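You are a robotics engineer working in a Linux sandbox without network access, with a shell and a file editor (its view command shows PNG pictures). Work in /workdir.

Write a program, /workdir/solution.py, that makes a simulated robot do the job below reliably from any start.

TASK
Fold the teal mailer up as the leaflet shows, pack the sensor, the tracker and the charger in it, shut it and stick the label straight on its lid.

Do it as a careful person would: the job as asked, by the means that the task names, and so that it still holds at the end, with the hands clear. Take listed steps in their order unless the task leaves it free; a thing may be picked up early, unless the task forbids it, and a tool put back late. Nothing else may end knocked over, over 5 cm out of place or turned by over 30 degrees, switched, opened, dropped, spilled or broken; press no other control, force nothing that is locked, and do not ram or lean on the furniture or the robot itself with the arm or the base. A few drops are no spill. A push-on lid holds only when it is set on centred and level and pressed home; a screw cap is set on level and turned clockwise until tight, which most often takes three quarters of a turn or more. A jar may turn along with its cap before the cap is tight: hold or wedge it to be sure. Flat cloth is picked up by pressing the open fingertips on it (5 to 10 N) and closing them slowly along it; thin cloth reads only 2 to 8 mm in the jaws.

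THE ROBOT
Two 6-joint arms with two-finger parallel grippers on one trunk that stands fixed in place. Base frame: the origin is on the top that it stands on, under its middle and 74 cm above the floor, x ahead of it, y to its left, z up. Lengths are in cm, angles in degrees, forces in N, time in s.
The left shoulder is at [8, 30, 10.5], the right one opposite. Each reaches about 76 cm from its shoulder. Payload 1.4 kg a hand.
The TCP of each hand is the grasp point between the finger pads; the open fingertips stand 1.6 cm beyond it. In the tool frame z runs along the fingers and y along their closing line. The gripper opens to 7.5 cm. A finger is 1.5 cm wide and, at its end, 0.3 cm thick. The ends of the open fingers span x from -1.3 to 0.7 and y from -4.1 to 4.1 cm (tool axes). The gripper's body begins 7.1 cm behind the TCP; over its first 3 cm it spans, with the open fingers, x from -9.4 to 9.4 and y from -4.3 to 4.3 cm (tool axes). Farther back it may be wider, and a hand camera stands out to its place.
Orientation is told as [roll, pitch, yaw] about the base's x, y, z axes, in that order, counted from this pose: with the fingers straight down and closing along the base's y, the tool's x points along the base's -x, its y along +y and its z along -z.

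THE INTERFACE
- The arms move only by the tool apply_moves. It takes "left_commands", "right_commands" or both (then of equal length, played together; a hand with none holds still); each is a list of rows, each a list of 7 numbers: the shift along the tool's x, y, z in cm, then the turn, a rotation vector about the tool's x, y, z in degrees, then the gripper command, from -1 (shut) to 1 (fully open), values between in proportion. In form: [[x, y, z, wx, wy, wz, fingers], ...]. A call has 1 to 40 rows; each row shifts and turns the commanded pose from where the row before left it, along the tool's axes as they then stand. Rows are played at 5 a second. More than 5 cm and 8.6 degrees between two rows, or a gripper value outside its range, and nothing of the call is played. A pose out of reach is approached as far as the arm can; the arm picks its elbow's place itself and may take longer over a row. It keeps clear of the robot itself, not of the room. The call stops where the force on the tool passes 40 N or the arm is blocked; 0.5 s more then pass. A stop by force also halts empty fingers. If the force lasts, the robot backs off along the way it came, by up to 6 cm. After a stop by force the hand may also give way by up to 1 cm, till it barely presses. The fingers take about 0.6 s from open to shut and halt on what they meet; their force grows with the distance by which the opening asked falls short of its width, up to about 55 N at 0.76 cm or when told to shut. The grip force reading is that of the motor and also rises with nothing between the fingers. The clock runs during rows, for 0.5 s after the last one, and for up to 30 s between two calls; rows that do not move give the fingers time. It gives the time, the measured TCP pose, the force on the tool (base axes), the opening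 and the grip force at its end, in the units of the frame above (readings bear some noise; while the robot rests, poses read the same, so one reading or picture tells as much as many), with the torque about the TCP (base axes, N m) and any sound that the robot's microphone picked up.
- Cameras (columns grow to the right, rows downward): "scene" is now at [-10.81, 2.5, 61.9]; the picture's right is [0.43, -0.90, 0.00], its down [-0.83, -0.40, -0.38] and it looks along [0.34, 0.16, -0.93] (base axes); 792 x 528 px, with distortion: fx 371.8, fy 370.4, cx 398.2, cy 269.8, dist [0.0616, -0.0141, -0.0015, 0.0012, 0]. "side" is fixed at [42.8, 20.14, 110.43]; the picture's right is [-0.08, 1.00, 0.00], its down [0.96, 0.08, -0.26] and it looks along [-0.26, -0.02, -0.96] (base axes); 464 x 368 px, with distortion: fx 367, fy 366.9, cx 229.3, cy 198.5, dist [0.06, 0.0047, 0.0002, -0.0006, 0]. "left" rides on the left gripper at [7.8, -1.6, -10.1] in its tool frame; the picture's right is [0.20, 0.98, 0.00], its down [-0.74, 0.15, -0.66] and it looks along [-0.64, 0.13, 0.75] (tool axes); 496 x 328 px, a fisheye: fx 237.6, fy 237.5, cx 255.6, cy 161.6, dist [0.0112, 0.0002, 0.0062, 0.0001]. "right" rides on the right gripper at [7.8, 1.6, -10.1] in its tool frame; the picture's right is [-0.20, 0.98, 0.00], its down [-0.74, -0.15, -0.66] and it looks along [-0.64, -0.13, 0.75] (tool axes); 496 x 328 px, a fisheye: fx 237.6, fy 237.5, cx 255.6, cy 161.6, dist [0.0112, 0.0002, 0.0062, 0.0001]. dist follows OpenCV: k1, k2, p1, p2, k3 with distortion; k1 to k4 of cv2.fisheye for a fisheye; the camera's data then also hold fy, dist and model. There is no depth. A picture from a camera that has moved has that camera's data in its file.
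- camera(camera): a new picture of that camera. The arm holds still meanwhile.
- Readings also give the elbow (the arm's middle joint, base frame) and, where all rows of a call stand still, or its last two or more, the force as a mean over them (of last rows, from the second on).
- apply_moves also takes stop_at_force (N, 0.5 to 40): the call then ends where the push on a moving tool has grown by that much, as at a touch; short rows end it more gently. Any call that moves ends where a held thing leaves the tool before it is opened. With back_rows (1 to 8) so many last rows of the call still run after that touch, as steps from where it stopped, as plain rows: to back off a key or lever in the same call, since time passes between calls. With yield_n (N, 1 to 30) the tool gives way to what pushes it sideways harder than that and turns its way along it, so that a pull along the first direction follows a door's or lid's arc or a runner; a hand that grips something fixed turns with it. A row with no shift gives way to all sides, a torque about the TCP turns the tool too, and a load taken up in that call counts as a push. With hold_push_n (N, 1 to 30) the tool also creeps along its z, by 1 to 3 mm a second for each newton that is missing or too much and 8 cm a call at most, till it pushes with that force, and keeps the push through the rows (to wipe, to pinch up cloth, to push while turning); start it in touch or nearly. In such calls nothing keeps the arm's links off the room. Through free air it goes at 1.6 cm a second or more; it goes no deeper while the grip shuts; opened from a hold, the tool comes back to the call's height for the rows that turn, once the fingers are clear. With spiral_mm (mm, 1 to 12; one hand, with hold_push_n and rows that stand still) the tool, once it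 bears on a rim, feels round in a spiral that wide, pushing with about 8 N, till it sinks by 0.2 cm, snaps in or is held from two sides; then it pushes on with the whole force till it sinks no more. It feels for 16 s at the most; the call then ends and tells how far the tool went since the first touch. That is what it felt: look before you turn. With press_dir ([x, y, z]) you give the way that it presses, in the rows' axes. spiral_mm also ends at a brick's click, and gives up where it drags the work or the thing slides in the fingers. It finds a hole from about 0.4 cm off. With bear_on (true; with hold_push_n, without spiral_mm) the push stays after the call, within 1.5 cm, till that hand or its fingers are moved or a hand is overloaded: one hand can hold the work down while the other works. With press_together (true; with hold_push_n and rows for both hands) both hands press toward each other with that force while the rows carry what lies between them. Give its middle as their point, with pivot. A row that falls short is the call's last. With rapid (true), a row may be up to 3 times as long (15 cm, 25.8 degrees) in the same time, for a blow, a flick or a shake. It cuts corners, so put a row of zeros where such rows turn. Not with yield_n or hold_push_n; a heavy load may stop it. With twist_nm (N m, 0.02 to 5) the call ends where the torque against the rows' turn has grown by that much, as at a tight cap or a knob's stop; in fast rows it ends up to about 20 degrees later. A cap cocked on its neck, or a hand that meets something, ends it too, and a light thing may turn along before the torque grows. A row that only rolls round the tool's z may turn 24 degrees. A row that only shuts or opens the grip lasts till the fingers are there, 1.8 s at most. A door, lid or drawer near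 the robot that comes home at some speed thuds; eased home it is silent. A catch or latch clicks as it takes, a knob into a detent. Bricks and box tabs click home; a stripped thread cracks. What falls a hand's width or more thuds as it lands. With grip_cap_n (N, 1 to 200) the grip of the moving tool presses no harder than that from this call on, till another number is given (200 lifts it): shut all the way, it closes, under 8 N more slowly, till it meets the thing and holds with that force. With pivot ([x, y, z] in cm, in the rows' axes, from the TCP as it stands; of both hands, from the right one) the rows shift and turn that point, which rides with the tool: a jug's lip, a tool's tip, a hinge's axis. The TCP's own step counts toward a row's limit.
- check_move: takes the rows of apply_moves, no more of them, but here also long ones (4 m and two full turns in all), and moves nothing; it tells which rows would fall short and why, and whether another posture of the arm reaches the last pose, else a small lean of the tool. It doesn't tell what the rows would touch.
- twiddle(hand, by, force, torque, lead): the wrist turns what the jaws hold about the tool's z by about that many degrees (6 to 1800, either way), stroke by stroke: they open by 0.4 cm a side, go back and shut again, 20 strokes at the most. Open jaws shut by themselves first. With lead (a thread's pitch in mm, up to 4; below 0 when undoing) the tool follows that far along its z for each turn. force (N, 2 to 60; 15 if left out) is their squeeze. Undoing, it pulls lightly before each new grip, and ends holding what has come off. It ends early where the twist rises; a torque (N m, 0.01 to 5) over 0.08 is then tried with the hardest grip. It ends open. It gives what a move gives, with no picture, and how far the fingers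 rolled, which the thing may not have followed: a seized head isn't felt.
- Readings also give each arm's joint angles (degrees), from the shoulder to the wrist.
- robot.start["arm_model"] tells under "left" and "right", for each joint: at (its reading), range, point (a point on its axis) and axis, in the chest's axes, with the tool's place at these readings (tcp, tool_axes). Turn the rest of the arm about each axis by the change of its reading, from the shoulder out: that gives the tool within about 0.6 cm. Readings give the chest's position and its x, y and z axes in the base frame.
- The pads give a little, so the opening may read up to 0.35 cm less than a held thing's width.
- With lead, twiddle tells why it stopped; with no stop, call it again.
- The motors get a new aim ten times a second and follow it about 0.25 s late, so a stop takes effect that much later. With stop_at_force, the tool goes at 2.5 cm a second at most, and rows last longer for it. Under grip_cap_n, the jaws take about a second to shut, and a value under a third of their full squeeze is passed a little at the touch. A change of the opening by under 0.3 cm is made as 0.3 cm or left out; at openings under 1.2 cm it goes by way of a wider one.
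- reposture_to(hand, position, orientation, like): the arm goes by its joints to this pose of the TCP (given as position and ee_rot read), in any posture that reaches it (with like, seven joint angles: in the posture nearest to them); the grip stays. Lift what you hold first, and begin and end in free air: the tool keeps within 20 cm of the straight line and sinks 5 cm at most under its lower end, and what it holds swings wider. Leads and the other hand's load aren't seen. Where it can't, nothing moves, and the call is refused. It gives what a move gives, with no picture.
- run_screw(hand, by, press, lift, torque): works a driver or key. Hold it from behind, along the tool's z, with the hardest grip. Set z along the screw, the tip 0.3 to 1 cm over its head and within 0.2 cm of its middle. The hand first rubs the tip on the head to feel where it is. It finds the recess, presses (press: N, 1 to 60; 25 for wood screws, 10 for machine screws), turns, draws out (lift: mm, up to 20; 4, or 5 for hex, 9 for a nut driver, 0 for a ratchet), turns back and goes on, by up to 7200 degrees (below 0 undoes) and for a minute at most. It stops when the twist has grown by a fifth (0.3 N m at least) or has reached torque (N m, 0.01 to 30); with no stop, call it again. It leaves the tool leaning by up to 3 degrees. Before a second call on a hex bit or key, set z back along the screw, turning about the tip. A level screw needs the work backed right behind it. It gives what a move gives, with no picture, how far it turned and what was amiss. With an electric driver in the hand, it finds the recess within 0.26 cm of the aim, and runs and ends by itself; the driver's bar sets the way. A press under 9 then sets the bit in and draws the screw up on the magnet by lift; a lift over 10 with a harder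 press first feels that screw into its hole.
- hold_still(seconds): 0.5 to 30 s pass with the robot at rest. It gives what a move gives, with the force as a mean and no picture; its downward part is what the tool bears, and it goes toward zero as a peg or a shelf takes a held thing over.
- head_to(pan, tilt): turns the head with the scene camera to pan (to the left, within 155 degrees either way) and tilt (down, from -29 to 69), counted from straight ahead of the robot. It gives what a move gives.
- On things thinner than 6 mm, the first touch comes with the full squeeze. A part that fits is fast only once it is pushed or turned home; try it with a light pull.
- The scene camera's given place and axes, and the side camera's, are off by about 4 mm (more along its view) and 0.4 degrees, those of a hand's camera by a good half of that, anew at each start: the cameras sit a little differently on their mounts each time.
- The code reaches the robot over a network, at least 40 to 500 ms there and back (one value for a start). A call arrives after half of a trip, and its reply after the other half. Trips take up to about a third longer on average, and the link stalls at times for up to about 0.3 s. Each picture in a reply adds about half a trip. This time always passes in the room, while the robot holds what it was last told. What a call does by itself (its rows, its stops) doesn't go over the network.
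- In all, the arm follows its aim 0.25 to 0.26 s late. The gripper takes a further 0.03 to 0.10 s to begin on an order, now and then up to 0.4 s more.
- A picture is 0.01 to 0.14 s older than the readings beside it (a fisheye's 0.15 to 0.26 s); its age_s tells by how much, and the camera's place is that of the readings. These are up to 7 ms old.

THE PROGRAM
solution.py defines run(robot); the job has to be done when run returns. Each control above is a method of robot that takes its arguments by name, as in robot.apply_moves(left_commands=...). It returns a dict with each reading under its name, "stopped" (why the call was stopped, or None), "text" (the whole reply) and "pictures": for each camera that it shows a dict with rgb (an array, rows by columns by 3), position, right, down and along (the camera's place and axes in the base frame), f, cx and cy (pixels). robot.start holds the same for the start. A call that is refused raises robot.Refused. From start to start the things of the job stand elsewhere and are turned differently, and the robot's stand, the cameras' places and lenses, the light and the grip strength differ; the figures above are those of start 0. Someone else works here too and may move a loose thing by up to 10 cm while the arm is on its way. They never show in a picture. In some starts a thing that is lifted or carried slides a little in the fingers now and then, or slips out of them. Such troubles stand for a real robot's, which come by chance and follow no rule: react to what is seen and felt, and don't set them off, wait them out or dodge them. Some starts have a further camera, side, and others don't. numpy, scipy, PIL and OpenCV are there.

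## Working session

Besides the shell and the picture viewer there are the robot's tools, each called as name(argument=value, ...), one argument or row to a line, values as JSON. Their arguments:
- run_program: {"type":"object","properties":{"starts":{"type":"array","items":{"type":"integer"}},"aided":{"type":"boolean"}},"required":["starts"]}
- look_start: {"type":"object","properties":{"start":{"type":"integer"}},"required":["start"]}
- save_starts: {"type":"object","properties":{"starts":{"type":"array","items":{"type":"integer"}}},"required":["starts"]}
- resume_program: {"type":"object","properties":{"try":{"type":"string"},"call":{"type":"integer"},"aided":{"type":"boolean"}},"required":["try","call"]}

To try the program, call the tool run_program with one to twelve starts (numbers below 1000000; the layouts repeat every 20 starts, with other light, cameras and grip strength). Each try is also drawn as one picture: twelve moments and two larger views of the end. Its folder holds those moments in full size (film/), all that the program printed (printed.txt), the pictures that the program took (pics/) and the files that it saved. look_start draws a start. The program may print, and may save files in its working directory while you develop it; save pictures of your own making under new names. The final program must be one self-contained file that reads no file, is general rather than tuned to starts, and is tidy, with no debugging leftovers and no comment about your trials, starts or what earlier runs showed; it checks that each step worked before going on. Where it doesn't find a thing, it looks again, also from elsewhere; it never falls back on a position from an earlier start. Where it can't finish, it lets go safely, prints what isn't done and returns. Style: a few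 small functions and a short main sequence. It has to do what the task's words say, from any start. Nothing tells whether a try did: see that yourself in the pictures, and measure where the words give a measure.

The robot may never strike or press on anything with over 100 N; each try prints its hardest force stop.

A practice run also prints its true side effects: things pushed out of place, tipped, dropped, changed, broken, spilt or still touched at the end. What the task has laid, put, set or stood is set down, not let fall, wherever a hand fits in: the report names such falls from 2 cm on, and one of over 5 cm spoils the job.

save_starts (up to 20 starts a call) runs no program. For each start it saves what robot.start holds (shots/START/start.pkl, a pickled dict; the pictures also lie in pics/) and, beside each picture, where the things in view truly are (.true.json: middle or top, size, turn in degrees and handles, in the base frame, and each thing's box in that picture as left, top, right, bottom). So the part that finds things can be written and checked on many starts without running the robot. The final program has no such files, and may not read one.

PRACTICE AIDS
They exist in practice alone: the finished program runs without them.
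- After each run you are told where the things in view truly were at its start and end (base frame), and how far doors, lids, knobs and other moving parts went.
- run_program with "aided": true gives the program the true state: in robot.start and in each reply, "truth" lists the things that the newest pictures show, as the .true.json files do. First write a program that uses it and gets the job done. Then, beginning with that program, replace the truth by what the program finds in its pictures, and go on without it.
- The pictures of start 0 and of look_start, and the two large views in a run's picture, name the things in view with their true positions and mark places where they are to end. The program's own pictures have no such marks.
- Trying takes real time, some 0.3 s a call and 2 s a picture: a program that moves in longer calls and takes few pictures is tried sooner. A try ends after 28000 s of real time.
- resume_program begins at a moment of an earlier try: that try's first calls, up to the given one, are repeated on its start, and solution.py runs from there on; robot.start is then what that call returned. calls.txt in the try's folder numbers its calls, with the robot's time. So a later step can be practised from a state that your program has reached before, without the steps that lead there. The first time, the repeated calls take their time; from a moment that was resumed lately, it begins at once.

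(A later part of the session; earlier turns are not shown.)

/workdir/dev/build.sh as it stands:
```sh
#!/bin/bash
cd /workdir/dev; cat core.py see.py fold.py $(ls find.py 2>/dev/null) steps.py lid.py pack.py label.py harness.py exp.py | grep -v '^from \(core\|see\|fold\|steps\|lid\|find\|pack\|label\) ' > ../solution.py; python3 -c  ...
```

```bash
cd /workdir/dev; cat lid.py pack.py label.py exp.py harness.py
```

```text
from fold import *


def on_lid(opened, s, v, d=0.0):
    """A point s from the hinge and d under the lid, which stands open by that angle."""
    return np.array([-5.65, v, 6.45]) + s * way(0, -opened) + d * way(0, 90 - opened)


def pinch(job, arm, grip, gap=4.0, come=6 * Z):
    """Come in to this grip on a sheet of card and close on it."""
    job.travel({arm: grip.but(by=come, gap=gap)}, then={arm: [grip.but(gap=gap)]}, rest=1)
    job.settle([arm], 0.3, 2)
    job.move({arm: grip}, rest=3)


def front_hold(box):
    return box.aim((5.65, -4.5, 4.0), hand(90, 48))


def fold_wing(job, side):
    """Turn a wing nearly flat on the lid and hold it there, so that it springs back to square."""
    box, (worker, holder), opened = job.look().on(side), (job.left, job.right)[::side], job.opened()

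    def wing(angle):
        along, out = way(0, -opened), turn(way(0, -opened), -angle) @ Y
        return box.aim(on_lid(opened, 6.0, 8.65) + 3.3 * out, pointing(-along - 0.8 * out, -out))

    pinch(job, holder, front_hold(box))
    pinch(job, worker, wing(0), 6, -5 * wing(0).R[:, 2]); local(job, box, worker, holder); truth(job)
    for angles in ((20, 40, 60), (80, 100, 120), (138, 152)):
        job.move({worker: [wing(a) for a in angles]}, speed=8); local(job, box, worker); truth(job)
    job.take(job.robot.hold_still(seconds=11)); truth(job)
    job.move({worker: [wing(a) for a in (138, 120, 92)]}, speed=8); truth(job)
    job.move({worker: [wing(92).but(gap=2.5)] * 2 + [wing(92).but(by=box.axes @ (3.5 * way(0, 90 - opened)) - 2.5 * wing(92).R[:, 2], gap=2.5)]}); truth(job)
    job.lift(holder, gap=4, by=6)
    job.aside(worker, holder); truth(job)


def fold_tuck(job):
    """Turn the tuck flap well past square and hold it there."""
    box, arm, opened = job.look(), job.right, job.opened()

    def tuck(fold):
        out = way(0, fold - opened)
        return box.aim(on_lid(opened, 11.05, 3) + 3.6 * out, pointing(Y - out, -Y))

    pinch(job, arm, tuck(0), 5, box.axes @ (5 * way(0, -opened))); local(job, box, arm); truth(job)
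    for folds in ((20, 40, 60), (80, 100), (120, 135)):
        job.move({arm: [tuck(fold) for fold in folds]}, speed=8); local(job, box, arm); truth(job)
    job.take(job.robot.hold_still(seconds=11)); truth(job)
    job.move({arm: [tuck(fold) for fold in (118, 100, 80)]}, speed=8); truth(job)
    loose = tuck(80).but(gap=2.5)
    job.move({arm: [loose, loose, loose.but(by=box.axes @ (5 * way(0, 80 - opened)))]}); truth(job)
    job.aside(arm); truth(job)


def lid_press(box, opened, push=0.0, ahead=0.0, off=0.25):
    """Both open fingertips side by side on the lid's outside."""
    R = pointing(way(0, np.interp(opened, [30, 100], [50, 25])), -Z)
    return box.aim(on_lid(opened, 8.8, -1, -off), R, 6, push * way(0, 90 - opened) + ahead * X)


def tuck_press(box, opened, fold, push=0.0, r=3.8, off=0.3):
    out, face = way(0, fold - opened), way(0, fold - opened - 90)
    return box.aim(on_lid(opened, 11.05, 0) + r * out + off * face, pointing(way(145, 18), -Y), force=-push * face)


def shut(job):
    """Roll the lid down with one hand while the other keeps the tuck flap bent in behind the front wall."""
    box, pusher, guide, opened = job.look(), job.left, job.right, job.opened()
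    hold, behind = box.aim((4.7, -3, 6.6), pointing(way(145, 20), -Y)), lid_press(box, opened)
    job.travel({guide: hold.but(by=5 * Z), pusher: behind.but(by=box.axes @ (-4, 0, 0))}, then={guide: [hold.but(by=1.5 * Z)]})
    job.move({guide: [hold, hold.but(force=-10 * Z)]}, speed=8); local(job, box, guide, pusher); truth(job)
    for knots in ([(opened,), (115, 2), (95, 2.5)], [(78, 2.5), (62, 2.5)], [(50, 2.5), (42, 2.5, -1)]):
        job.move({pusher: [lid_press(box, *knot) for knot in knots]}, speed=8); local(job, box, pusher); truth(job)
    job.move({guide: [hold, hold.but(by=box.axes @ (0, 0, 0.6)), hold.but(by=box.axes @ (6, 0, 1)), tuck_press(box, 42, 80, off=3)]}, speed=10); truth(job)
    for opened, fold, r, push in ((42, 85, 3.8, 0.5), (42, 103, 3.8, 2.5), (42, 120, 3.8, 4), (35, 120, 3.7, 4), (28, 118, 3.4, 4), (20, 112, 2.8, 4)):
        job.move({pusher: lid_press(box, opened, 3, 0.5 * push - 1), guide: tuck_press(box, opened, fold, push, r)}, speed=4); local(job, box, guide, pusher); truth(job)
    job.move({guide: [guide.aim.but(force=(0, 0, 0)), tuck_press(box, 20, 100, r=2, off=5)], pusher: lid_press(box, 18, 3, -1)}); truth(job)
    job.move({pusher: [lid_press(box, 8, 4), lid_press(box, 0, 6)]}, speed=5, rest=2); local(job, box, pusher); truth(job)
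    job.move({pusher: [lid_press(box, 0, 12)]}, speed=5, rest=2); local(job, box, pusher); truth(job)
    job.take(job.robot.hold_still(seconds=11)); truth(job)
    job.lift(pusher); truth(job)
    job.aside(pusher, guide); truth(job)
from steps import *

SIZES = {"sensor": (7.0, 4.5, 1.8), "tracker": (6.2, 4.0, 1.7), "charger": (6.6, 4.4, 1.8)}


def grasps(name, upright):
    """Ways to take a thing in its own frame, the handiest first; upright ones suit the mailer."""
    length, width, _ = SIZES[name]
    ways = [(abs(skew) + abs(tilt - 20) / 3 + abs(roll) + 25 * (across > 0), hand(across + skew + flip, tilt, roll), across)
            for across, skews in ((0, (0, 12, -12)), (90, (0,))) for skew in skews for flip in (0, 180)
            for tilt in (20, 10, 0, -10, -20, 30) for roll in (0, 10, -10)]
    for cost, R, across in sorted(ways, key=lambda way: way[0]):
        if (cost < 4 or not upright) and (length < 6.8 or not across):
            yield (0, 0, 0.5), R, OPEN if across else width + 2.4


def take(job, arm, name, upright=False):
    """Grasp a thing and lift it a little; tells the hand's axes in the thing's frame, or None."""
    for _ in range(4):
        thing = job.find(name)
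        grasp = next((grasp for grasp in grasps(name, upright) if arm.reaches([thing.aim(*grasp), thing.aim(*grasp).but(by=7 * Z)])), None)
        if grasp is None:
            return None
        job.travel({arm: thing.aim(*grasp).but(by=7 * Z)}, rest=2)
        closer = job.find(name, arm)
        if closer and np.hypot(closer.x - thing.x, closer.y - thing.y) < 2:
            aim = closer.aim(*grasp)
            job.move({arm: aim.but(by=2.5 * Z)}, speed=10, rest=1)
            job.settle([arm])
            job.move({arm: [aim, aim, aim.but(gap=0)]}, speed=8, rest=4); show(job, arm, tag=name)
            if arm.gap > 3.3:
                job.lift(arm, by=5)
                if arm.gap > 3.3:
                    return grasp[1]
            job.lift(arm, gap=OPEN)
        job.aside(arm)
    raise Stuck(f"the {name} could not be picked up")


def set_down(job, arm, aim, opening):
    job.move({arm: aim.but(by=1.5 * Z)}, speed=10, rest=1)
    job.settle([arm])
    job.move({arm: [aim, aim.but(force=-3 * Z)]}, speed=5, rest=1); show(job, arm, tag='down')
    loose = aim.but(gap=arm.gap + opening)
    job.move({arm: [loose] * 3 + [loose.but(by=-3 * aim.R[:, 2]), loose.but(by=5 * Z - 3 * aim.R[:, 2])]})


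def park(job, name, spot):
    arm = job.right
    R = take(job, arm, name)
    if R is None:
        raise Stuck(f"the {name} is out of reach")
    down, _ = first_reached(arm, ([aim, aim.but(by=5 * Z)] for by in (0, 180, 15, -15, 165, 195) for aim in [spot.aim((0, 0, 0.5), turn(Z, by) @ R)]))
    job.travel({arm: down.but(by=5 * Z)})
    set_down(job, arm, down, 1.6)


def clear_table(job):
    spots = {"sensor": Frame(job.edge - 12.7, -32, -80), "tracker": Frame(job.edge - 4.2, -35, 0), "charger": Frame(job.edge - 4.2, -28, 0)}
    for name, spot in spots.items():
        park(job, name, spot)
    job.aside(job.right); job.picture('scene'); print({n: (TRUE[n]['centre'], TRUE[n]['yaw']) for n in SIZES})


def pack(job):
    arm, box = job.right, job.look()
    for name, v in (("sensor", 5.2), ("charger", -5.2), ("tracker", 0)):
        R = take(job, arm, name, upright=True)
        down = box.aim((-0.4, v, 0.8), hand(180, 20, -2.3 * v))
        job.lift(arm, by=4)
        job.travel({arm: down.but(by=9 * Z - 2 * down.R[:, 2] * (1, 1, 0))}, then={arm: [down.but(by=-4 * down.R[:, 2])]})
        set_down(job, arm, down, 0.8)
        job.lift(arm, by=3)
        job.aside(arm); job.look()
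        print({n: ((job.box.axes.T @ (TRUE[n]['centre'] - job.box.at((0, 0, 0)))).round(1), TRUE[n]['yaw'], TRUE[n]['tilt']) for n in SIZES if n in TRUE})
from steps import *


def label_axes(slope, skew, twist=0.0):
    """Hand axes in the label's frame for a pinch that bends its end up by slope and sideways by twist."""
    return spin(np.radians([twist, -slope, 0])) @ pointing(way(180 + skew, 0), -way(90 + skew, 0))


def scoop(label, slope, skew, twist):
    """Aims that bring one finger under the label's overhanging end, bend that up and close on it."""
    R = label_axes(slope, skew, twist)

    def lifted(share, gap):
        tip = (1.6, -skew / 60, 7.5) + 2.65 * way(0, -share * slope) - 1.4 * way(0, -slope)
        return label.aim(tip, R, gap, finger=-Z)

    under = lifted(0, 3.8)
    return [under.but(by=label.axes @ (1.5, 0, 1)), under.but(by=label.axes @ (1, 0, -0.2)), under, lifted(0.35, 3), lifted(0.7, 2), lifted(1, 1), lifted(1, 0)]


def choose_grip(arm, label):
    grips = [(slope, skew, twist) for slope in range(15, 71, 5) for skew in range(-45, 31, 15) for twist in (0, 10, -10)]
    for grip in sorted(grips, key=lambda grip: grip[0] + 0.5 * abs(grip[1]) + 2 * abs(grip[2])):
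        path = scoop(label, *grip)
        if arm.reaches(path[::2], 0.4) and arm.posture(path[2])[0][4] < np.radians(163):
            return grip, path
    raise Stuck("the label is out of reach")


def feeder(label):
    return np.array([label.at((u, v, z)) for u in np.linspace(-10, 1.8, 7) for v in np.linspace(-6, 6, 7) for z in (2, 5, 7.5)])


def seen(job, tag, cameras=('scene', 'left', 'right'), goal=None):
    for c in cameras:
        job.picture(c)
    t = TRUE['label']
    print('  L', job.robot.n, tag, (goal.axes.T @ (t['centre'] - goal.at((0, 0, 0)))).round(1), round((t['yaw'] - 90 - goal.yaw + 180) % 360 - 180), t['tilt'], t['foot_top_z'], 'gap', job.left.gap)


def take_label(job):
    arm, box = job.left, job.look()
    t = TRUE['label']; label = Frame(*t['centre'][:2], t['yaw'] - 90)
    (slope, skew, twist), path = choose_grip(arm, label); print(slope, skew, twist)
    job.obstacles = np.vstack([job.obstacles, feeder(label)])
    job.travel({arm: path[0]}, then={arm: path[1:2]}, rest=1)
    job.settle([arm]); local(job, label, arm); seen(job, 'near', ('scene', 'left'), label)
    job.move({arm: path[2]}, speed=4, rest=1); local(job, label, arm); seen(job, 'at', ('left',), label)
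    job.move({arm: path[3:6]}, speed=2, rest=1); local(job, label, arm); seen(job, 'bent', ('left',), label)
    job.move({arm: path[6]}, speed=2, rest=4); local(job, label, arm); seen(job, 'shut', ('scene', 'left'), label)
    job.move({arm: label.aim((2.9, -skew / 60, 13), label_axes(slope + 20, skew, twist))}, speed=4, rest=1); local(job, label, arm); seen(job, 'up', ('scene', 'left'), label)
    job.skew = skew
    job.travel({arm: Frame(38, 22, 160).aim((0, 0, 20), label_axes(45, skew))}); seen(job, 'away', ('scene', 'left'), label)


def stick_label(job):
    arm, presser, box, skew = job.left, job.right, job.look(), job.skew
    goal, top = Frame(*box.at((0, 1.8, 0))[:2], box.yaw + 180), 6.45

    def lay(chord, above=0.0, slope=30):
        return goal.aim((-4.25, -skew / 60, top + above) + 7.05 * way(0, -chord), label_axes(slope, skew))

    press = goal.aim((-2, 0, top), hand(-20, 40), 3)
    job.travel({arm: lay(50, 2)}, rest=1)
    job.settle([arm]); local(job, goal, arm); seen(job, 'hover', goal=goal)
    for chord in (50, 36, 22, 8):
        job.move({arm: lay(chord)}, speed=4, rest=1); local(job, goal, arm); seen(job, f'lay {chord}', ('scene', 'left'), goal)
    job.travel({presser: press.but(by=4 * Z)})
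    job.move({presser: [press, press.but(force=-6 * Z)]}, speed=6, rest=1); local(job, goal, presser); seen(job, 'pressed', goal=goal)
    job.move({arm: arm.aim.but(gap=0.8)}, rest=2); seen(job, 'open', goal=goal)
    job.move({arm: arm.aim.but(by=goal.axes @ (3.5, 0, 0))}, speed=3, rest=1); local(job, goal, arm); seen(job, 'out', goal=goal)
    job.lift(arm)
    job.aside(arm); seen(job, 'gone', goal=goal)
    job.move({presser: presser.aim.but(by=goal.axes @ (5.5, 0, 0))}, speed=3); local(job, goal, presser)
    job.lift(presser, by=3); seen(job, 'free', ('scene', 'right'), goal)
    job.aside(presser); seen(job, 'end', ('scene',), goal)
    truth(job)

NAMES = {'outer': 'outer wall', 'top': 'wall top', 'inner': 'inner wall', 'wing': 'lid wing', 'front': 'front wall', 'back': 'back wall', 'tuck': 'tuck flap'}
def true_name(k): return 'teal mailer ' + (NAMES.get(k, k) if isinstance(k, str) else ('right ' if k[1] > 0 else 'left ') + NAMES.get(k[0], k[0]))
def true_folds(T): return {k: T[true_name(k)]['now'] for k in PANELS if true_name(k) in T}


class Job(Base):
    edge = 34.0
    hold = 4
    def look(s):
        truth(s, cameras=('side', 'scene')); t = TRUE['teal mailer']
        s.only = ('lid', 'tuck', 'front wall') if s.walled else None
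        s.box = Frame(*t['centre'][:2], (t['yaw'] - 90 + 180) % 360 - 180)
        s.folds = true_folds(TRUE); s.obstacles = rim(s.box, s.folds)
        return s.box
    def opened(s): return 90 - TRUE.get('teal mailer lid', {'now': -44})['now']
    def find(s, name, arm=None):
        s.picture(arm.name if arm else 'scene')
        if name not in [t['name'] for t in s.shot['truth']]: print('  not in view', name, arm and arm.name)
        t = TRUE[name]
        return Frame(*t['centre'][:2], t['yaw'] % 180)


STEPS = [survey, clear_table, drag, raise_front, turn_round, raise_back, ears(1), ears(-1), side(1), side(-1), wing(-1), wing(1), fold_tuck, across, pack, shut, take_label, stick_label]; LAST = 18

import os, pickle, time
np.set_printoptions(precision=2, suppress=True, linewidth=220)
TRUE = {}
import builtins
def print(*a, **k):
    with open('log.txt', 'a') as f: builtins.print(*a, **k, file=f)


USUAL = ('text', 'clock', 'chest position', 'chest axes', 'head pan, tilt', 'pictures', 'truth')


class Counting:
    """Dev only: counts the calls, and keeps the truth and readings beside each picture."""
    def __init__(s, robot, n=0): s.robot, s.n, s.start, s.Refused, s.log, s.last = robot, n, robot.start, robot.Refused, [], robot.start
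    def __getattr__(s, name):
        def call(**k):
            s.n += 1
            r = getattr(s.robot, name)(**k)
            if 'truth' in r: TRUE.update({t['name']: t for t in r['truth']})
            if name == 'camera':
                s.log.append((s.n, k['camera'], r.get('truth'), s.last.get('left_joint angles'), s.last.get('right_joint angles')))
            elif name != 'check_move':
                s.last = r
                odd = [f'{k[:26]}: {str(v)[:70]}' for k, v in r.items() if k not in USUAL and not k.startswith(('left_', 'right_')) and 'allow' not in k and not k.startswith('stopped in') and v]
                if odd: print('     !', s.n, r['clock'], *odd)
            return r
        return call


def show(rig, *arms, tag=''):
    for a in arms:
        p, R = a.pose()
        print(rig.robot.n, rig.reply['clock'], tag, a.name[0], 'aim', a.aim.p.round(1), 'err', (p - a.aim.p).round(1), np.degrees(turn_of(R @ a.aim.R.T)).round(), 'F', a.force.round(), 'w', a.gap)


def local(rig, box, *arms):
    for a in arms:
        at = lambda p: (box.axes.T @ (p - box.at((0, 0, 0)))).round(1)
        p, R = a.pose()
        print(rig.robot.n, rig.reply['clock'], a.name[0], 'aim', at(a.aim.p), 'is', at(p), 'rot', round(np.degrees(np.linalg.norm(turn_of(R @ a.aim.R.T)))), 'F', (box.axes.T @ a.force).round(), 'w', a.gap)


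SHORT = {'right': '+', 'left': '-', 'wall top': 'top', 'wall': '', 'flap': '', 'front ear': 'fe', 'back ear': 'be', 'lid wing': 'wing', ' ': ''}
def truth(rig, tag='', cameras=('side',)):
    seen = {}
    if not getattr(rig, 'has_side', False): cameras = ('scene',)
    for c in cameras:
        if c != 'side' or getattr(rig, 'has_side', False):
            rig.picture(c); seen.update({t['name']: t for t in rig.shot.get('truth', [])})
    out = []
    for n, t in seen.items():
        if n == 'teal mailer': out.insert(0, f"box {t['centre']} {t['yaw'] - 90:.0f} tilt {t['tilt']}")
        elif getattr(rig, 'only', None) and not any(w in n for w in rig.only): continue
        elif n.startswith('teal') and abs(t.get('now', 0)) > 1.5:
            n = n[12:]
            for a, b in SHORT.items(): n = n.replace(a, b)
            out.append(f"{n} {t['now']:.0f}")
    print('  T', rig.robot.n, tag, *sorted(out, key=lambda s: not s.startswith('box')), sep=' ')


def mark(start):
    return (start['clock'], tuple(start['left_joint angles']), tuple(start['right_joint angles']))


def run(robot):
    state = None
    if robot.start['clock'] > 0:
        import glob
        for path in sorted(glob.glob('/workdir/runs/*/ck_*.mark'), reverse=True):
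            if open(path).read() == repr(mark(robot.start)):
                state = pickle.load(open(path[:-5] + '.pkl', 'rb')); print('resumed', path); break
    if state is None:
        robot = Counting(robot); job = Job(robot); done = 0
        job.has_side = 'side' in robot.start['pictures']
    else:
        done, n, fields, arms = state
        robot = Counting(robot, n); job = Job.__new__(Job); job.__dict__.update(thaw(fields, job)); job.robot = robot
        job.left.side, job.right.side = 1, -1; TRUE.update(job.__dict__.pop('TRUE', {}))
    try:
        for k, step in list(enumerate(STEPS))[done:LAST]:
            t0 = time.process_time()
            step(job)
            job.take(robot.hold_still(seconds=0.5))
            pickle.dump((k + 1, robot.n, freeze({'TRUE': TRUE, **{a: b for a, b in job.__dict__.items() if a not in ('robot', 'shot')}}), None), open(f'ck_{k + 1}.pkl', 'wb'))
            open(f'ck_{k + 1}.mark', 'w').write(repr(mark(job.reply)))
            print(f'== {k + 1} {getattr(step, "__name__", "")} call {robot.n} t {job.reply["clock"]} cpu {time.process_time() - t0:.0f}')
    except Stuck as why:
        print('STUCK', why)
    finally:
        pickle.dump(robot.log, open('log.pkl', 'wb'))


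def freeze(x):
    if isinstance(x, dict): return {k: freeze(v) for k, v in x.items()}
    if isinstance(x, (list, tuple)): return type(x)(freeze(v) for v in x)
    if type(x).__name__ in globals() and hasattr(x, '__dict__'): return {'__class__': type(x).__name__, **freeze(x.__dict__)}
    return x


def thaw(x, job):
    if isinstance(x, dict):
        x = {k: thaw(v, job) for k, v in x.items()}
        if '__class__' in x:
            c = globals()[x.pop('__class__')]; o = c.__new__(c); o.__dict__.update(x); return o
        return x
    if isinstance(x, (list, tuple)): return type(x)(thaw(v, job) for v in x)
    return x
```

```bash
cd /workdir/dev; ./build.sh; cat pr.sh; cat data.py
```

```text
#!/bin/bash
for f in /workdir/runs/$1_start*/log.txt; do echo "## $f"; tail -n ${2:-60} $f | cut -c1-220; done
import pickle,glob,cv2,json,numpy as np,re
def load(d,cam='scene'):
    """(call, picture dict, truth dict, left q, right q) for each picture of a run."""
    d=glob.glob(f'/workdir/runs/{d}')[0]
    log=[l for l in pickle.load(open(d+'/log.pkl','rb')) if l[1]==cam]
    fs=sorted(glob.glob(d+f'/pics/*_{cam}.png'),key=lambda f:int(f.split('/')[-1].split('_')[0]))[-len(log):] if log else []
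    out=[]
    for f,l in zip(fs,log):
        p=json.load(open(f[:-4]+'.json')); p['rgb']=cv2.imread(f)[...,::-1].copy()
        out.append((l[0],p,{t['name']:t for t in l[2] or []},l[3],l[4]))
    return out
```

resume_program(
  try="037_start5",
  call=358,
  aided=true,
)

```text
start 5: the program ran to its end; ended at 878 s after 168 calls; force stops 0; side effects: none; picture: runs/039_start5/film.png
truly, at the start (base frame, cm): teal mailer middle [20.9, 21.1, 0.2], turned 89.0 degrees; sensor middle [22.9, -8.3, 0.9], turned 99.0 degrees; teal mailer inside top [20.5, 21.1, 0.3], turned 89.0 degrees; tracker middle [13.7, -9.1, 0.9], turned 117.0 degrees; charger middle [3.3, -13.0, 0.9], turned 123.0 degrees; label middle [5.5, 50.1, 7.5], turned 108.0 degrees; teal mailer right front ear middle [29.7, 33.0, 0.2], turned to -0.0 degrees (shut 90.0, open 0.0); teal mailer front wall middle [29.6, 21.0, 0.2], turned to 0.0 degrees (shut 90.0, open 0.0); teal mailer right outer wall middle [21.0, 34.1, 0.2], turned to -0.0 degrees (shut 90.0, open 0.0); teal mailer right wall top middle [21.1, 37.6, 0.2], turned to 0.0 degrees (shut 90.0, open 0.0); teal mailer right inner wall middle [21.1, 41.1, 0.2], turned to 0.0 degrees (shut 90.0, open 0.0); teal mailer left front ear middle [29.4, 9.1, 0.2], turned to -0.0 degrees (shut 90.0, open 0.0); teal mailer right back ear middle [12.3, 33.2, 0.2], turned to 0.0 degrees (shut 90.0, open 0.0); teal mailer left outer wall middle [20.7, 8.1, 0.2], turned to -0.0 degrees (shut 90.0, open 0.0); teal mailer back wall middle [12.1, 21.2, 0.2], turned to -0.0 degrees (shut 90.0, open 0.0); teal mailer left wall top middle [20.7, 4.7, 0.2], turned to 0.0 degrees (shut 90.0, open 0.0)
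truly, at the end (base frame, cm): teal mailer middle [24.0, -1.9, 0.2], turned 33.0 degrees; label middle [25.3, -1.0, 6.4], turned -148.0 degrees; teal mailer front wall middle [27.1, -6.7, 3.3], turned to 89.4 degrees (shut 90.0, open 0.0); teal mailer right back ear middle [30.2, 5.9, 3.1], turned to 89.5 degrees (shut 90.0, open 0.0); teal mailer right wall top middle [31.9, 3.3, 6.5], turned to 87.8 degrees (shut 90.0, open 0.0); teal mailer right outer wall middle [32.2, 3.5, 3.3], turned to 89.6 degrees (shut 90.0, open 0.0); teal mailer left wall top middle [16.0, -7.1, 6.5], turned to 83.4 degrees (shut 90.0, open 0.0); teal mailer right lid wing middle [31.2, 3.0, 3.9], turned to 90.7 degrees (shut 90.0, open 0.0); teal mailer right inner wall middle [31.6, 3.1, 3.4], turned to 91.6 degrees (shut 90.0, open 0.0); teal mailer left lid wing middle [16.6, -6.6, 3.9], turned to 89.1 degrees (shut 90.0, open 0.0); teal mailer left inner wall middle [16.3, -6.9, 3.4], turned to 96.0 degrees (shut 90.0, open 0.0); teal mailer left outer wall middle [15.7, -7.3, 3.3], turned to 89.6 degrees (shut 90.0, open 0.0); teal mailer lid middle [23.9, -1.9, 6.2], turned to 91.5 degrees (shut 90.0, open 0.0); teal mailer back wall middle [20.9, 2.8, 3.3], turned to 90.9 degrees (shut 90.0, open 0.0); label feeder middle [1.7, 48.8, 3.8], turned 108.0 degrees
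truly, parts that move: teal mailer right front ear turns from 90 (shut) to 0 (open) degrees: -0 at the start, -0 to -0 on the way, -0 at the end; teal mailer front wall turns from 90 (shut) to 0 (open) degrees: 0 at the start, 0 to 91.2 on the way, 89.4 at the end; teal mailer right outer wall turns from 90 (shut) to 0 (open) degrees: -0 at the start, -0 to 89.6 on the way, 89.6 at the end; teal mailer right wall top turns from 90 (shut) to 0 (open) degrees: 0 at the start, 0 to 87.9 on the way, 87.8 at the end; teal mailer right inner wall turns from 90 (shut) to 0 (open) degrees: 0 at the start, 0 to 91.6 on the way, 91.6 at the end; teal mailer left front ear turns from 90 (shut) to 0 (open) degrees: -0 at the start, -0 to 89.5 on the way, 89.5 at the end; teal mailer right back ear turns from 90 (shut) to 0 (open) degrees: 0 at the start, 0 to 89.5 on the way, 89.5 at the end; teal mailer left outer wall turns from 90 (shut) to 0 (open) degrees: -0 at the start, -0 to 89.6 on the way, 89.6 at the end
```

```bash
cd /workdir/dev; ./pr.sh 039 140
```

```text
## /workdir/runs/039_start5/log.txt
resumed /workdir/runs/037_start5/ck_13.mark
  T 360  box [26.7, 1.0, 0.2] -45 tilt 0 +wing 91 tuck 72 lid -37
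  T 362  box [26.7, 1.0, 0.2] -45 tilt 0 +wing 91 tuck 72 lid -37
grip right (5.65, 0) [ 0.    0.17 -0.98] 1 1
365 664.5  r aim [ 29.4 -10.6   3. ] err [ 0.2 -0.3  0.5] [-1. -1. -0.] F [2. 2. 6.] w 0.24
  T 369  box [26.3, -6.2, 0.2] -56 tilt 0 front 91 +wing 91 tuck 72 -wing 91 lid -38
== 14 across call 370 t 670.3 cpu 0
  T 372  box [26.3, -6.2, 0.2] -56 tilt 0 front 91 +wing 91 tuck 72 -wing 91 lid -38
378 681.0 sensor r aim [ 21.3 -32.    0.5] err [-0.   0.   0.1] [ 0.  0. -0.] F [-2. -1.  3.] w 4.42
384 690.9 down r aim [30.4 -3.   0.8] err [ 0.  -0.2  0.5] [-0.  0. -0.] F [ 1. -1. 11.] w 4.42
  T 389  box [26.3, -6.2, 0.2] -56 tilt 0 front 91 +wing 91 tuck 72 -wing 91 lid -38
{'sensor': (array([-0.5,  4.9,  1.2]), -56.0, 0), 'tracker': (array([ 25.4, -13.4,   0.9]), -1.0, 0), 'charger': (array([20. , -9.3,  0.9]), 0.0, 0)}
394 708.0 charger r aim [ 29.8 -28.    0.5] err [ 0.1 -0.   0. ] [ 0. -0. -0.] F [-1. -2.  5.] w 4.28
400 721.6 down r aim [21.8 -8.8  0.8] err [-0.1  0.1  0.7] [ 0. -0. -0.] F [ 4. -1. 13.] w 4.28
  T 405  box [26.3, -6.2, 0.2] -56 tilt 0 front 91 +wing 91 tuck 72 -wing 89
{'sensor': (array([-0.5,  4.9,  1.2]), -56.0, 0), 'tracker': (array([ 25.4, -13.4,   0.9]), -1.0, 0), 'charger': (array([-0.3, -5.5,  1.2]), 123.0, 0)}
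410 738.3 tracker r aim [ 29.4 -34.8   0.5] err [ 0.1 -0.   0.1] [ 0. -0.  0.] F [0. 1. 4.] w 3.88
415 750.3 down r aim [26.1 -5.9  0.8] err [-0.3 -0.   0.4] [-0.  0. -0.] F [ 2.  0. 10.] w 3.88
  T 420  box [26.3, -6.2, 0.2] -56 tilt 0 front 91 +wing 91 tuck 72 -wing 89 lid -38
{'sensor': (array([-0.5,  4.9,  1.2]), -56.0, 0), 'tracker': (array([-0.1, -0.3,  1.2]), 122.0, 0), 'charger': (array([-0.3, -5.7,  1.2]), 122.0, 0)}
== 15 pack call 421 t 761.3 cpu 1
  T 423  box [26.3, -6.2, 0.2] -56 tilt 0 front 91 +wing 91 tuck 72 -wing 89 lid -38
425 766.9 r aim [ 4.7 -3.   6.6] is [ 4.7 -3.5  5.5] rot 3 F [ 0. -1.  8.] w 0.0
425 766.9 l aim [-15.2  -1.   13.2] is [-15.4  -1.2  13.5] rot 1 F [1. 2. 3.] w 5.98
  T 426  box [26.3, -6.2, 0.2] -56 tilt 0 front 91 tuck 72 lid -38 -wing 89 +wing 91
427 769.2 l aim [-6.7 -1.  15.2] is [-6.5 -1.1 15.2] rot 1 F [-5. -1. -4.] w 5.98
  T 428  box [26.3, -6.2, 0.2] -56 tilt 0 lid -7 tuck 72 front 91 -wing 89 +wing 91
429 770.6 l aim [-1.7 -1.  14.3] is [-1.2 -1.1 14.6] rot 2 F [-3. -1. -2.] w 5.98
  T 430  box [26.3, -6.2, 0.2] -56 tilt 0 lid 27 tuck 72 front 91 -wing 89 +wing 91
431 772.0 l aim [ 0.7 -1.  12.5] is [ 1.  -1.  12.8] rot 2 F [-4. -1.  0.] w 5.98
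  T 432  box [26.3, -6.2, 0.2] -56 tilt 0 lid 44 tuck 72 front 91 -wing 89 +wing 91
  T 434  box [26.3, -6.2, 0.2] -56 tilt 0 lid 44 tuck 72 -wing 89 +wing 91 front 91
435 776.5 r aim [ 5.5 -0.  11.5] is [ 5.4 -0.1 11.7] rot 1 F [7. 1. 1.] w 0.0
435 776.5 l aim [ 0.7 -1.  12.5] is [ 0.9 -1.  12.5] rot 0 F [-7.  0. -1.] w 5.98
  T 436  box [26.3, -6.2, 0.2] -56 tilt 0 tuck 82 lid 45 -wing 89 front 91 +wing 91
437 777.5 r aim [ 4.7  0.  10.7] is [ 4.6 -0.  10.9] rot 0 F [7. 2. 2.] w 0.0
437 777.5 l aim [ 0.7 -1.  12.5] is [ 0.8 -1.  12.5] rot 1 F [-4. -0. -2.] w 5.98
  T 438  box [26.3, -6.2, 0.2] -56 tilt 0 tuck 103 lid 45 front 91 -wing 89 +wing 91
439 778.9 r aim [ 3.6  0.  10.2] is [ 3.5 -0.1 10.4] rot 1 F [8. 2. 0.] w 0.0
439 778.9 l aim [ 0.7 -1.  12.5] is [ 0.8 -1.1 12.4] rot 1 F [-8. -2. -2.] w 5.98
  T 440  box [26.2, -6.1, 0.2] -57 tilt 0 tuck 121 lid 46 front 91 -wing 89 +wing 91
441 780.0 r aim [ 4.  -0.   9.1] is [ 4.  -0.1  9.1] rot 1 F [1. 1. 2.] w 0.0
441 780.0 l aim [ 1.4 -1.  11.7] is [ 1.4 -1.  11.6] rot 1 F [-7. -0. -1.] w 5.98
  T 442  box [26.2, -6.0, 0.2] -57 tilt 0 tuck 122 lid 54 front 91 -wing 89 +wing 91
443 781.0 r aim [4.4 0.  8.2] is [ 4.3 -0.1  8.3] rot 0 F [3. 0. 2.] w 0.0
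443 781.0 l aim [ 2.  -1.  10.8] is [ 1.8 -1.1 10.9] rot 1 F [-7. -0.  0.] w 5.98
  T 444  box [26.2, -6.0, 0.2] -57 tilt 0 tuck 120 lid 59 front 91 -wing 89 +wing 91
445 782.0 r aim [ 4.9 -0.   7.4] is [ 4.7 -0.1  7.2] rot 1 F [-2. -1. -2.] w 0.0
445 782.0 l aim [ 2.5 -1.   9.7] is [ 2.3 -1.1 10.1] rot 1 F [-3. -1.  7.] w 5.98
  T 446  box [26.2, -6.0, 0.2] -57 tilt 0 tuck 117 lid 66 front 91 -wing 89 +wing 91
  T 448  box [26.2, -6.0, 0.2] -57 tilt 0 lid 70 tuck 104 front 90 -wing 89 +wing 91
449 785.2 l aim [ 3.2 -1.   6.7] is [ 2.7 -1.1  6.7] rot 1 F [-0. -1. 12.] w 5.98
  T 450  box [26.2, -6.0, 0.2] -57 tilt 0 lid 91 tuck 88 front 89 -wing 89 +wing 91
451 786.5 l aim [ 3.2 -1.   6.7] is [ 2.5 -1.1  6.5] rot 1 F [-2. -1. 14.] w 5.98
  T 452  box [26.2, -6.0, 0.2] -57 tilt 0 lid 91 tuck 88 front 89 -wing 89 +wing 91
  T 454  box [26.2, -6.0, 0.2] -57 tilt 0 lid 91 tuck 88 front 89 -wing 89 +wing 91
  T 456  box [26.2, -6.0, 0.2] -57 tilt 0 front 89 tuck 88 lid 91 -wing 89 +wing 91
  T 458  box [26.2, -6.0, 0.2] -57 tilt 0 front 89 tuck 88 -wing 89 lid 91 +wing 91
== 16 shut call 459 t 805.1 cpu 1
  T 461  box [26.2, -6.0, 0.2] -57 tilt 0 front 89 tuck 88 -wing 89 lid 91 +wing 91
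30 -45 0
464 813.3 l aim [3.1 0.8 8.2] is [3.2 0.8 8.2] rot 1 F [-2.  0. -1.] w 3.84
  L 466 near [0.  0.  7.5] 0 0 [7.4, 7.6] gap 3.84
467 814.6 l aim [2.1 0.7 8.4] is [2.  0.7 8.5] rot 0 F [ 5. -1. -1.] w 3.84
  L 468 at [0.  0.  7.5] 0 0 [7.4, 7.6] gap 3.84
469 816.0 l aim [2.4 0.8 8.6] is [2.6 0.8 8.6] rot 1 F [-5.  1. -0.] w 1.05
  L 470 bent [0. 0. 8.] 0 7 [7.5, 8.5] gap 1.05
471 817.9 l aim [2.7 0.7 8.1] is [2.5 0.8 8.6] rot 1 F [-6. -0.  1.] w 0.03
  L 473 shut [-0.1  0.   8.2] 0 0 [7.5, 9.0] gap 0.03
474 820.2 l aim [ 2.9  0.8 13. ] is [ 3.   0.9 13.4] rot 2 F [ 0. -1. -3.] w 0.03
  L 476 up [ 1.5  0.1 10.8] 0 53 [7.5, 14.0] gap 0.03
  L 480 away [ 24.7 -36.7  17.6] 154 49 [14.5, 20.8] gap 0.03
== 17 take_label call 481 t 834.1 cpu 1
  T 483  box [26.2, -6.0, 0.2] -57 tilt 0 front 89 -wing 89 +wing 91 lid 91
485 838.3 l aim [ 0.3  0.7 13.9] is [ 0.2  0.7 13.7] rot 0 F [ 0. -2.  3.] w 0.03
  L 488 hover [-2.1 -0.1 11.9] 0 36 [9.5, 14.4] gap 0.03
489 839.9 l aim [ 0.3  0.8 11.9] is [ 0.3  0.9 11.7] rot 0 F [ 1. -1.  3.] w 0.03
  L 491 lay 50 [-2.   0.1  9.9] 0 36 [7.5, 12.3] gap 0.03
492 841.4 l aim [ 1.5  0.7 10.6] is [ 1.5  0.9 10.4] rot 0 F [-6. -2. -0.] w 0.03
  L 494 lay 36 [-0.8  0.3  8.6] -1 36 [6.2, 11.0] gap 0.03
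495 843.2 l aim [2.3 0.7 9.1] is [2.2 0.8 9.1] rot 0 F [1. 1. 3.] w 0.03
  L 497 lay 22 [-0.4  0.3  7.9] -1 23 [6.2, 9.7] gap 0.03
498 844.7 l aim [2.7 0.7 7.4] is [2.7 0.8 7.4] rot 0 F [-1.  1.  3.] w 0.03
  L 500 lay 8 [-0.1  0.2  7.1] -1 1 [6.2, 8.0] gap 0.03
502 852.5 r aim [-2.  -0.   6.4] is [-2.   0.4  6.3] rot 1 F [-1. -3. 10.] w 2.99
  L 505 pressed [-0.   0.3  7.1] -1 3 [6.2, 7.9] gap 0.03
  L 509 open [-0.   0.3  7. ] -1 2 [6.2, 7.8] gap 0.85
510 856.3 l aim [6.2 0.7 7.4] is [6.3 0.8 7.4] rot 1 F [-4. -2. -2.] w 0.85
  L 513 out [0.2 0.2 6.4] -1 2 [6.2, 6.6] gap 0.85
  L 518 gone [0.2 0.2 6.4] -1 2 [6.2, 6.6] gap 0.85
519 869.8 r aim [ 3.5 -0.   6.4] is [2.5 0.1 6.4] rot 2 F [-4. -4.  9.] w 2.99
  L 522 free [ 4.7 -0.2  6.4] -1 2 [6.2, 6.6] gap 0.85
  L 524 end [ 4.7 -0.2  6.4] -1 2 [6.2, 6.6] gap 0.85
  T 525  box [24.0, -1.9, 0.2] -57 tilt 0 front 89 tuck 88 +wing 91 -wing 89 lid 92
== 18 stick_label call 526 t 877.8 cpu 1
```

View /workdir/runs/039_start5/film.png

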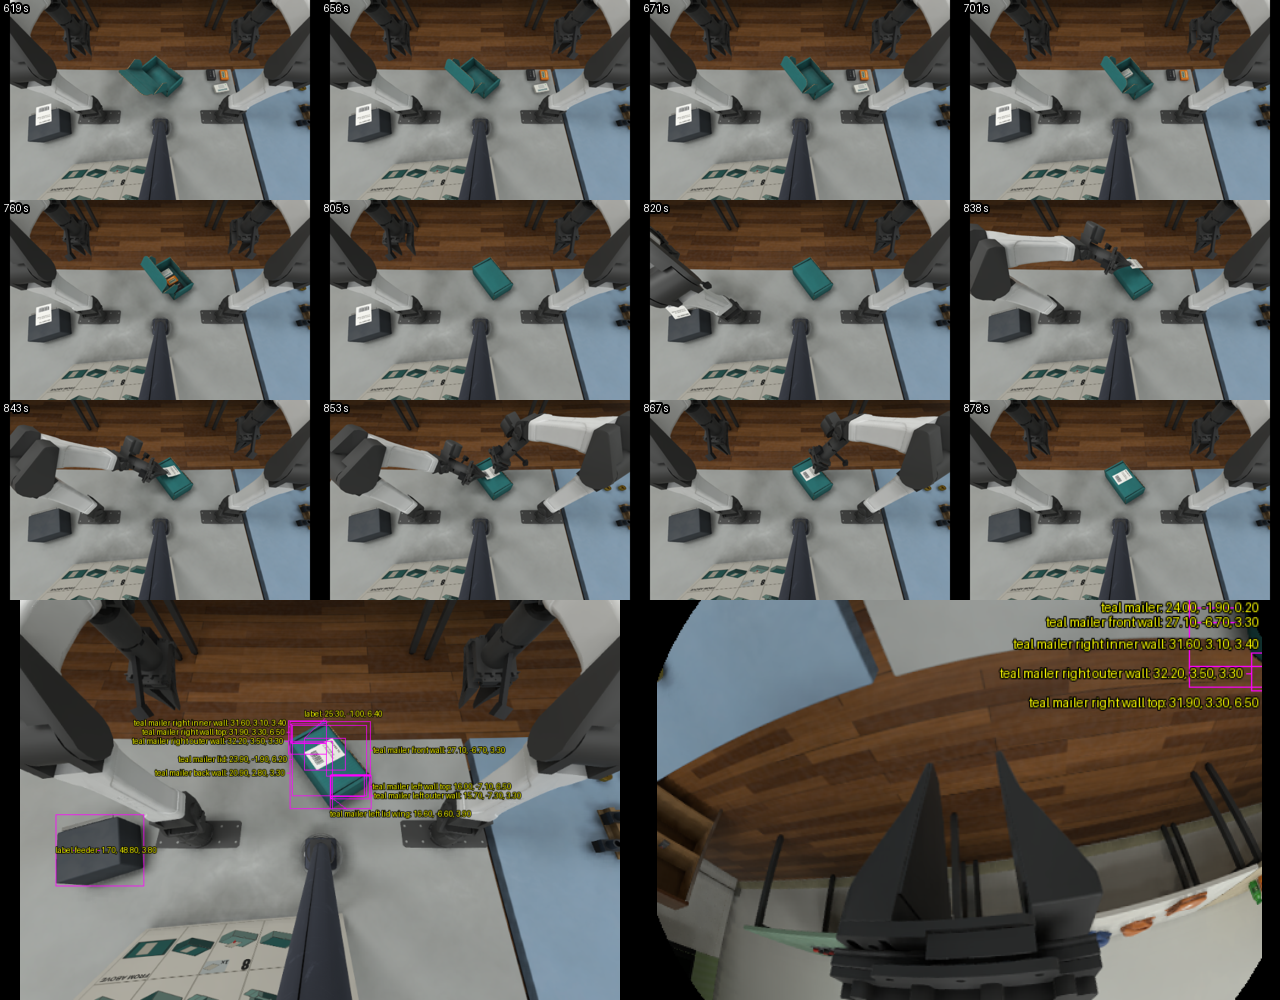

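```bash
cd /workdir/dev; cat t30.py kinjob.py off.py; sed -n 1,31p t26.py; python3 t30.py 2>&1 | cut -c1-200 | tail -50
```

```text
from kinjob import *
import label as lb
from t26 import LAB
lb.seen=lambda *a,**k:None
spots={"sensor": Frame(21.3,-32,100), "tracker": Frame(29.8,-35,0), "charger": Frame(29.8,-28,0)}
for pose in ((26,-6,-55),):
    j=KJ(Frame(*pose),BOXED,spots); print(pose)
    pack.pack(j); j.report('pack')
    lid.shut(j); j.report('shut')
    for s,l in enumerate(LAB):
        j=KJ(Frame(*pose),{**BOXED,'lid':90,'tuck':90})
        lb.TRUE={'label':{'centre':l,'yaw':l[2]+90}}
        try:
            print(s,lb.choose_grip(L,Frame(*l))[0],end=' ')
            lb.take_label(j); j.report('take')
            lb.stick_label(j); j.report('      stick')
        except Stuck as e: print(e)
"""Kinematics-only stand-in: reports reach, joint margins and clearances of a step."""
from off import *
import steps, lid, pack, label, builtins
class Fake:
    start=ST; n=0
    def hold_still(s,**k): return None
    def head_to(s,**k): return None
class KJ(steps.Base):
    edge=34; hold=4; lid_flat=False; walled=True
    def __init__(s,box,folds=None,things=None):
        super().__init__(Fake()); s.box=box; s.folds=folds or {}; s.things=things or {}; s.reset(); s.aside(s.left,s.right); s.reset(); s.reply={'left_gripper_force':0,'right_gripper_force':0}
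    def reset(s): s.w={}; s.t=0
    def take(s,r): return None
    def look(s): s.obstacles=rim(s.box,s.folds); return s.box
    def opened(s): return 90-s.folds.get('lid',-45)
    def find(s,name,arm=None): return s.things[name]
    def note(s,k,v):
        if v<s.w.get(k,(1e9,))[0]: s.w[k]=(v,s.t)
    def play(s,ticks,**o):
        for tick in ticks:
            s.t+=1
            for arm,aim in tick.items():
                arm.command(aim); arm.q=arm.goal-arm.zero-arm.sag(arm.goal); arm.gap=max(aim.gap,4); n=arm.name[0]
                d=np.degrees(arm.goal); lim=np.degrees(arm.limits); m=np.minimum(d-lim[:,0],lim[:,1]-d)
                s.note(n+'miss',-arm.miss); s.note(n+'clr',arm.clearance(arm.goal))
                for j in range(6): s.note(f'{n}J{j+1}',m[j])
                c,r=arm.balls(arm.goal); B=[0,1,2,3,4,7,8,9,10,11,12]; s.note(n+'z',(c[B,2]-r[B]).min())
                if len(s.obstacles): s.note(n+'ob',(np.linalg.norm(c[B,None]-s.obstacles,axis=2)-r[B,None]).min())
            (c,r),(c2,r2)=s.left.balls(s.left.goal),s.right.balls(s.right.goal); B=[0,1,2,3,4,7,8,9,10,11,12]
            s.note('arms',(np.linalg.norm(c[B,None]-c2[B],axis=2)-r[B,None]-r2[B]).min())
        return len(ticks),None
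    def report(s,tag=''):
        lim={'miss':-.15,'clr':1.5,'z':0.5,'ob':0.5,'rms':5}
        print(tag,s.t,*[f'{k}={v:.1f}@{t}' for k,(v,t) in s.w.items() if v<lim.get(k[1:],8)]); s.reset()
for m in (steps,lid,pack,label): m.truth=m.show=m.local=m.print=lambda *a,**k:None; m.TRUE={}
BOXED={'front':90,'back':90,'lid':-40,**{(n,s):90 for n in HALF_PANELS for s in (1,-1)},'tuck':75}
import pickle,sys,json,glob
sys.path.insert(0,'/workdir/dev')
from core import *
from fold import *
np.set_printoptions(precision=2,suppress=True,linewidth=200)
ST=pickle.load(open('/workdir/shots/11/start.pkl','rb'))
L,R=Arm(ST,'left'),Arm(ST,'right')
def ik(arm,aim):
    q,e=arm.posture(aim); return np.degrees(q).round().astype(int),round(e,2)
def things(s):
    T={}
    for f in glob.glob(f'/workdir/shots/{s}/pics/*.true.json'):
        d=json.load(open(f))
        for t in (d if isinstance(d,list) else d.get('things',d.get('truth',[]))): T[t['name']]=t
    return T
from off import *
import itertools
LAB=[(*things(s)['label']['centre'][:2],things(s)['label']['yaw']-90) for s in range(20)]
def grip(lab,bend,skew,cam,depth=1.4,v=0):
    R=turn(Y,-bend)@pointing(way(180+skew,0),cam*way(90+skew,0))
    return lab.aim((4.25-depth,v,7.5),R)
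def marg(arm,aims):
    m=99;q=None
    for a in aims:
        q,e=arm.posture(a) if q is None else arm.inverse(a.p,a.R,q,1)
        if e>.1: return -1
        d=np.degrees(q); lim=np.degrees(arm.limits)
        m=min(m,(d-lim[:,0]).min(),(lim[:,1]-d).min(),d[4]-8,172-d[4],5*arm.clearance(q))
    return m
if __name__=='__main__':
  for cam in (1,-1):
    print('cam',cam)
    for bend in (15,30,45,60):
        row=[]
        for skew in (-75,-60,-45,-30,-15,0,15,30,45,60,75):
            ms=[]
            for l in LAB:
                g=grip(Frame(*l),bend,skew,cam); ms.append(marg(L,[g,g.but(by=-4*g.R[:,2]),g.but(by=4*Z)]))
            row.append(f'{sum(m>3 for m in ms):3d}')
        print(bend,*row)
  for l in LAB:
    out=[]
    for bend in (15,30,45,60):
        ok=[f'{skew}{"+" if cam>0 else "-"}' for skew in (-75,-60,-45,-30,-15,0,15,30,45,60,75) for cam in (1,-1) for g in [grip(Frame(*l),bend,skew,cam)] if marg(L,[g,g.but(by=-4*g.R[:,2]),g.but(by=4*Z)])>3]
        out.append(f'b{bend}:'+','.join(ok))
    print(l,*out)
(26, -6, -55)
pack 361 rJ4=2.7@224 rob=-0.2@209
shut 93 lob=-1.6@33
0 (20, -30, 0) take 84 lJ6=4.4@84
      stick 148 lJ6=5.9@1
1 (30, -30, 0) take 96 lJ4=4.1@23 lJ6=4.4@96
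      stick 148 lJ6=5.9@1
2 (30, -15, 0) take 83 lJ4=6.4@17
      stick 145 arms=4.6@59
3 (40, 0, 0) take 77 lclr=0.4@23
      stick 144 arms=3.9@58
4 (25, -15, 0) take 91 lJ4=3.1@24
      stick 145 arms=4.6@59
5 (30, -45, 0) take 103 lJ4=4.6@24 lJ6=3.0@103
      stick 151 lJ6=4.0@1
6 (70, -15, 0) take 110 lJ4=6.3@45
      stick 145 arms=4.6@59
7 (50, -45, 0) take 110 lJ4=6.3@28 lJ6=3.0@110
      stick 151 lJ6=4.0@1
8 (30, -15, 0) take 89 lJ4=6.4@22
      stick 145 arms=4.6@59
9 (35, -45, 0) take 94 lJ4=7.6@20 lJ6=3.0@94
      stick 151 lJ6=4.0@1
10 (30, -15, 0) take 89 lclr=0.5@26 lJ4=5.5@22
      stick 145 arms=4.6@59
11 (50, -45, 0) take 110 lJ4=3.0@26 lJ6=3.0@110
      stick 151 lJ6=4.0@1
12 (25, -15, 0) take 83 lJ4=3.0@18
      stick 145 arms=4.6@59
13 (20, -30, 0) take 95 lJ4=3.0@22 lJ6=4.4@95
      stick 148 lJ6=5.9@1
14 (65, 30, 0) take 83 lmiss=-4.9@41 lclr=0.8@20 lJ4=1.5@36
      stick 141 lclr=-0.3@68 lob=-0.4@21 arms=1.2@76
15 (15, 0, 0) take 79
      stick 144 arms=3.9@58
16 (40, 30, 0) take 85 lmiss=-1.6@42 lclr=0.9@21 lJ4=1.5@40
      stick 141 lclr=-0.3@68 lob=-0.4@21 arms=1.2@76
17 (20, -30, 0) take 90 lclr=0.7@24 lJ4=3.0@20 lJ6=4.4@90
      stick 148 lJ6=5.9@1
18 (25, -30, 0) take 88 lJ4=7.7@17 lJ6=4.4@88
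      stick 148 lJ6=5.9@1
19 (20, -15, 0) take 85 lJ4=3.0@20
      stick 145 arms=4.6@59
```

```bash
cd /workdir/dev; python3 t26.py 2>&1 | cut -c1-260 | tail -20 | cat -n
```

```text
     1	(14.0, 58.0, -19.0) b15:-60-,-45- b30:-60-,-45-,-30- b45:-60-,-45-,-30-,-15- b60:-60-,-45-,-30-,-15-
     2	(9.0, 60.7, 9.0) b15:-75- b30:-75-,-60-,-45- b45:-75-,-60-,-45-,-30- b60:-75-,-60-,-45-,-30-,-15-
     3	(11.5, 49.9, -28.0) b15: b30: b45:-15- b60:-15-,0-
     4	(4.3, 49.1, -26.0) b15: b30: b45:0- b60:0-
     5	(-1.4, 56.8, 10.0) b15:-45- b30:-60-,-45-,-30- b45:-60-,-45-,-30-,-15- b60:-60-,-45-,-30-,-15-,0-
     6	(5.5, 50.1, 18.0) b15: b30: b45:-60-,-45- b60:-75-,-60-,-45-,-30-,-15-
     7	(13.8, 54.4, 36.0) b15: b30: b45: b60:-75+,-60+
     8	(10.2, 59.8, 36.0) b15: b30: b45:-60+ b60:-75-,-60+,-60-,-45+,-45-
     9	(3.2, 50.4, -5.0) b15: b30: b45:-15- b60:-15-,0-
    10	(16.9, 51.1, -2.0) b15: b30:-60+ b45:-75-,-60+,-60-,-45+,-45- b60:-75-,-60-,-45+,-45-,-30-
    11	(2.0, 48.1, -5.0) b15: b30: b45: b60:0-
    12	(13.2, 53.2, 29.0) b15: b30: b45:-75+ b60:-75+,-60+,-45+
    13	(14.9, 51.8, -31.0) b15: b30:-30- b45:-30-,-15- b60:-30-,-15-,0-
    14	(9.3, 58.4, -1.0) b15: b30:-60-,-45-,-30- b45:-60-,-45-,-30-,-15- b60:-60-,-45-,-30-,-15-
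    15	(3.7, 45.2, -32.0) b15: b30: b45: b60:
    16	(7.7, 57.5, -39.0) b15:-15- b30:-15-,0- b45:-45-,-30-,-15-,0-,15- b60:-60-,-45-,-30-,-15-,0-,15-
    17	(-0.7, 49.0, -33.0) b15: b30: b45: b60:0-,15-
    18	(9.1, 49.6, -18.0) b15: b30: b45:-15- b60:-15-,0-
    19	(19.6, 56.1, -20.0) b15: b30:-75-,-60-,-45-,-30- b45:-75-,-60-,-45-,-30- b60:-75-,-60-,-45-,-30-,-15-
    20	(8.6, 51.9, -25.0) b15: b30:-15- b45:-15-,0- b60:-15-,0-
```

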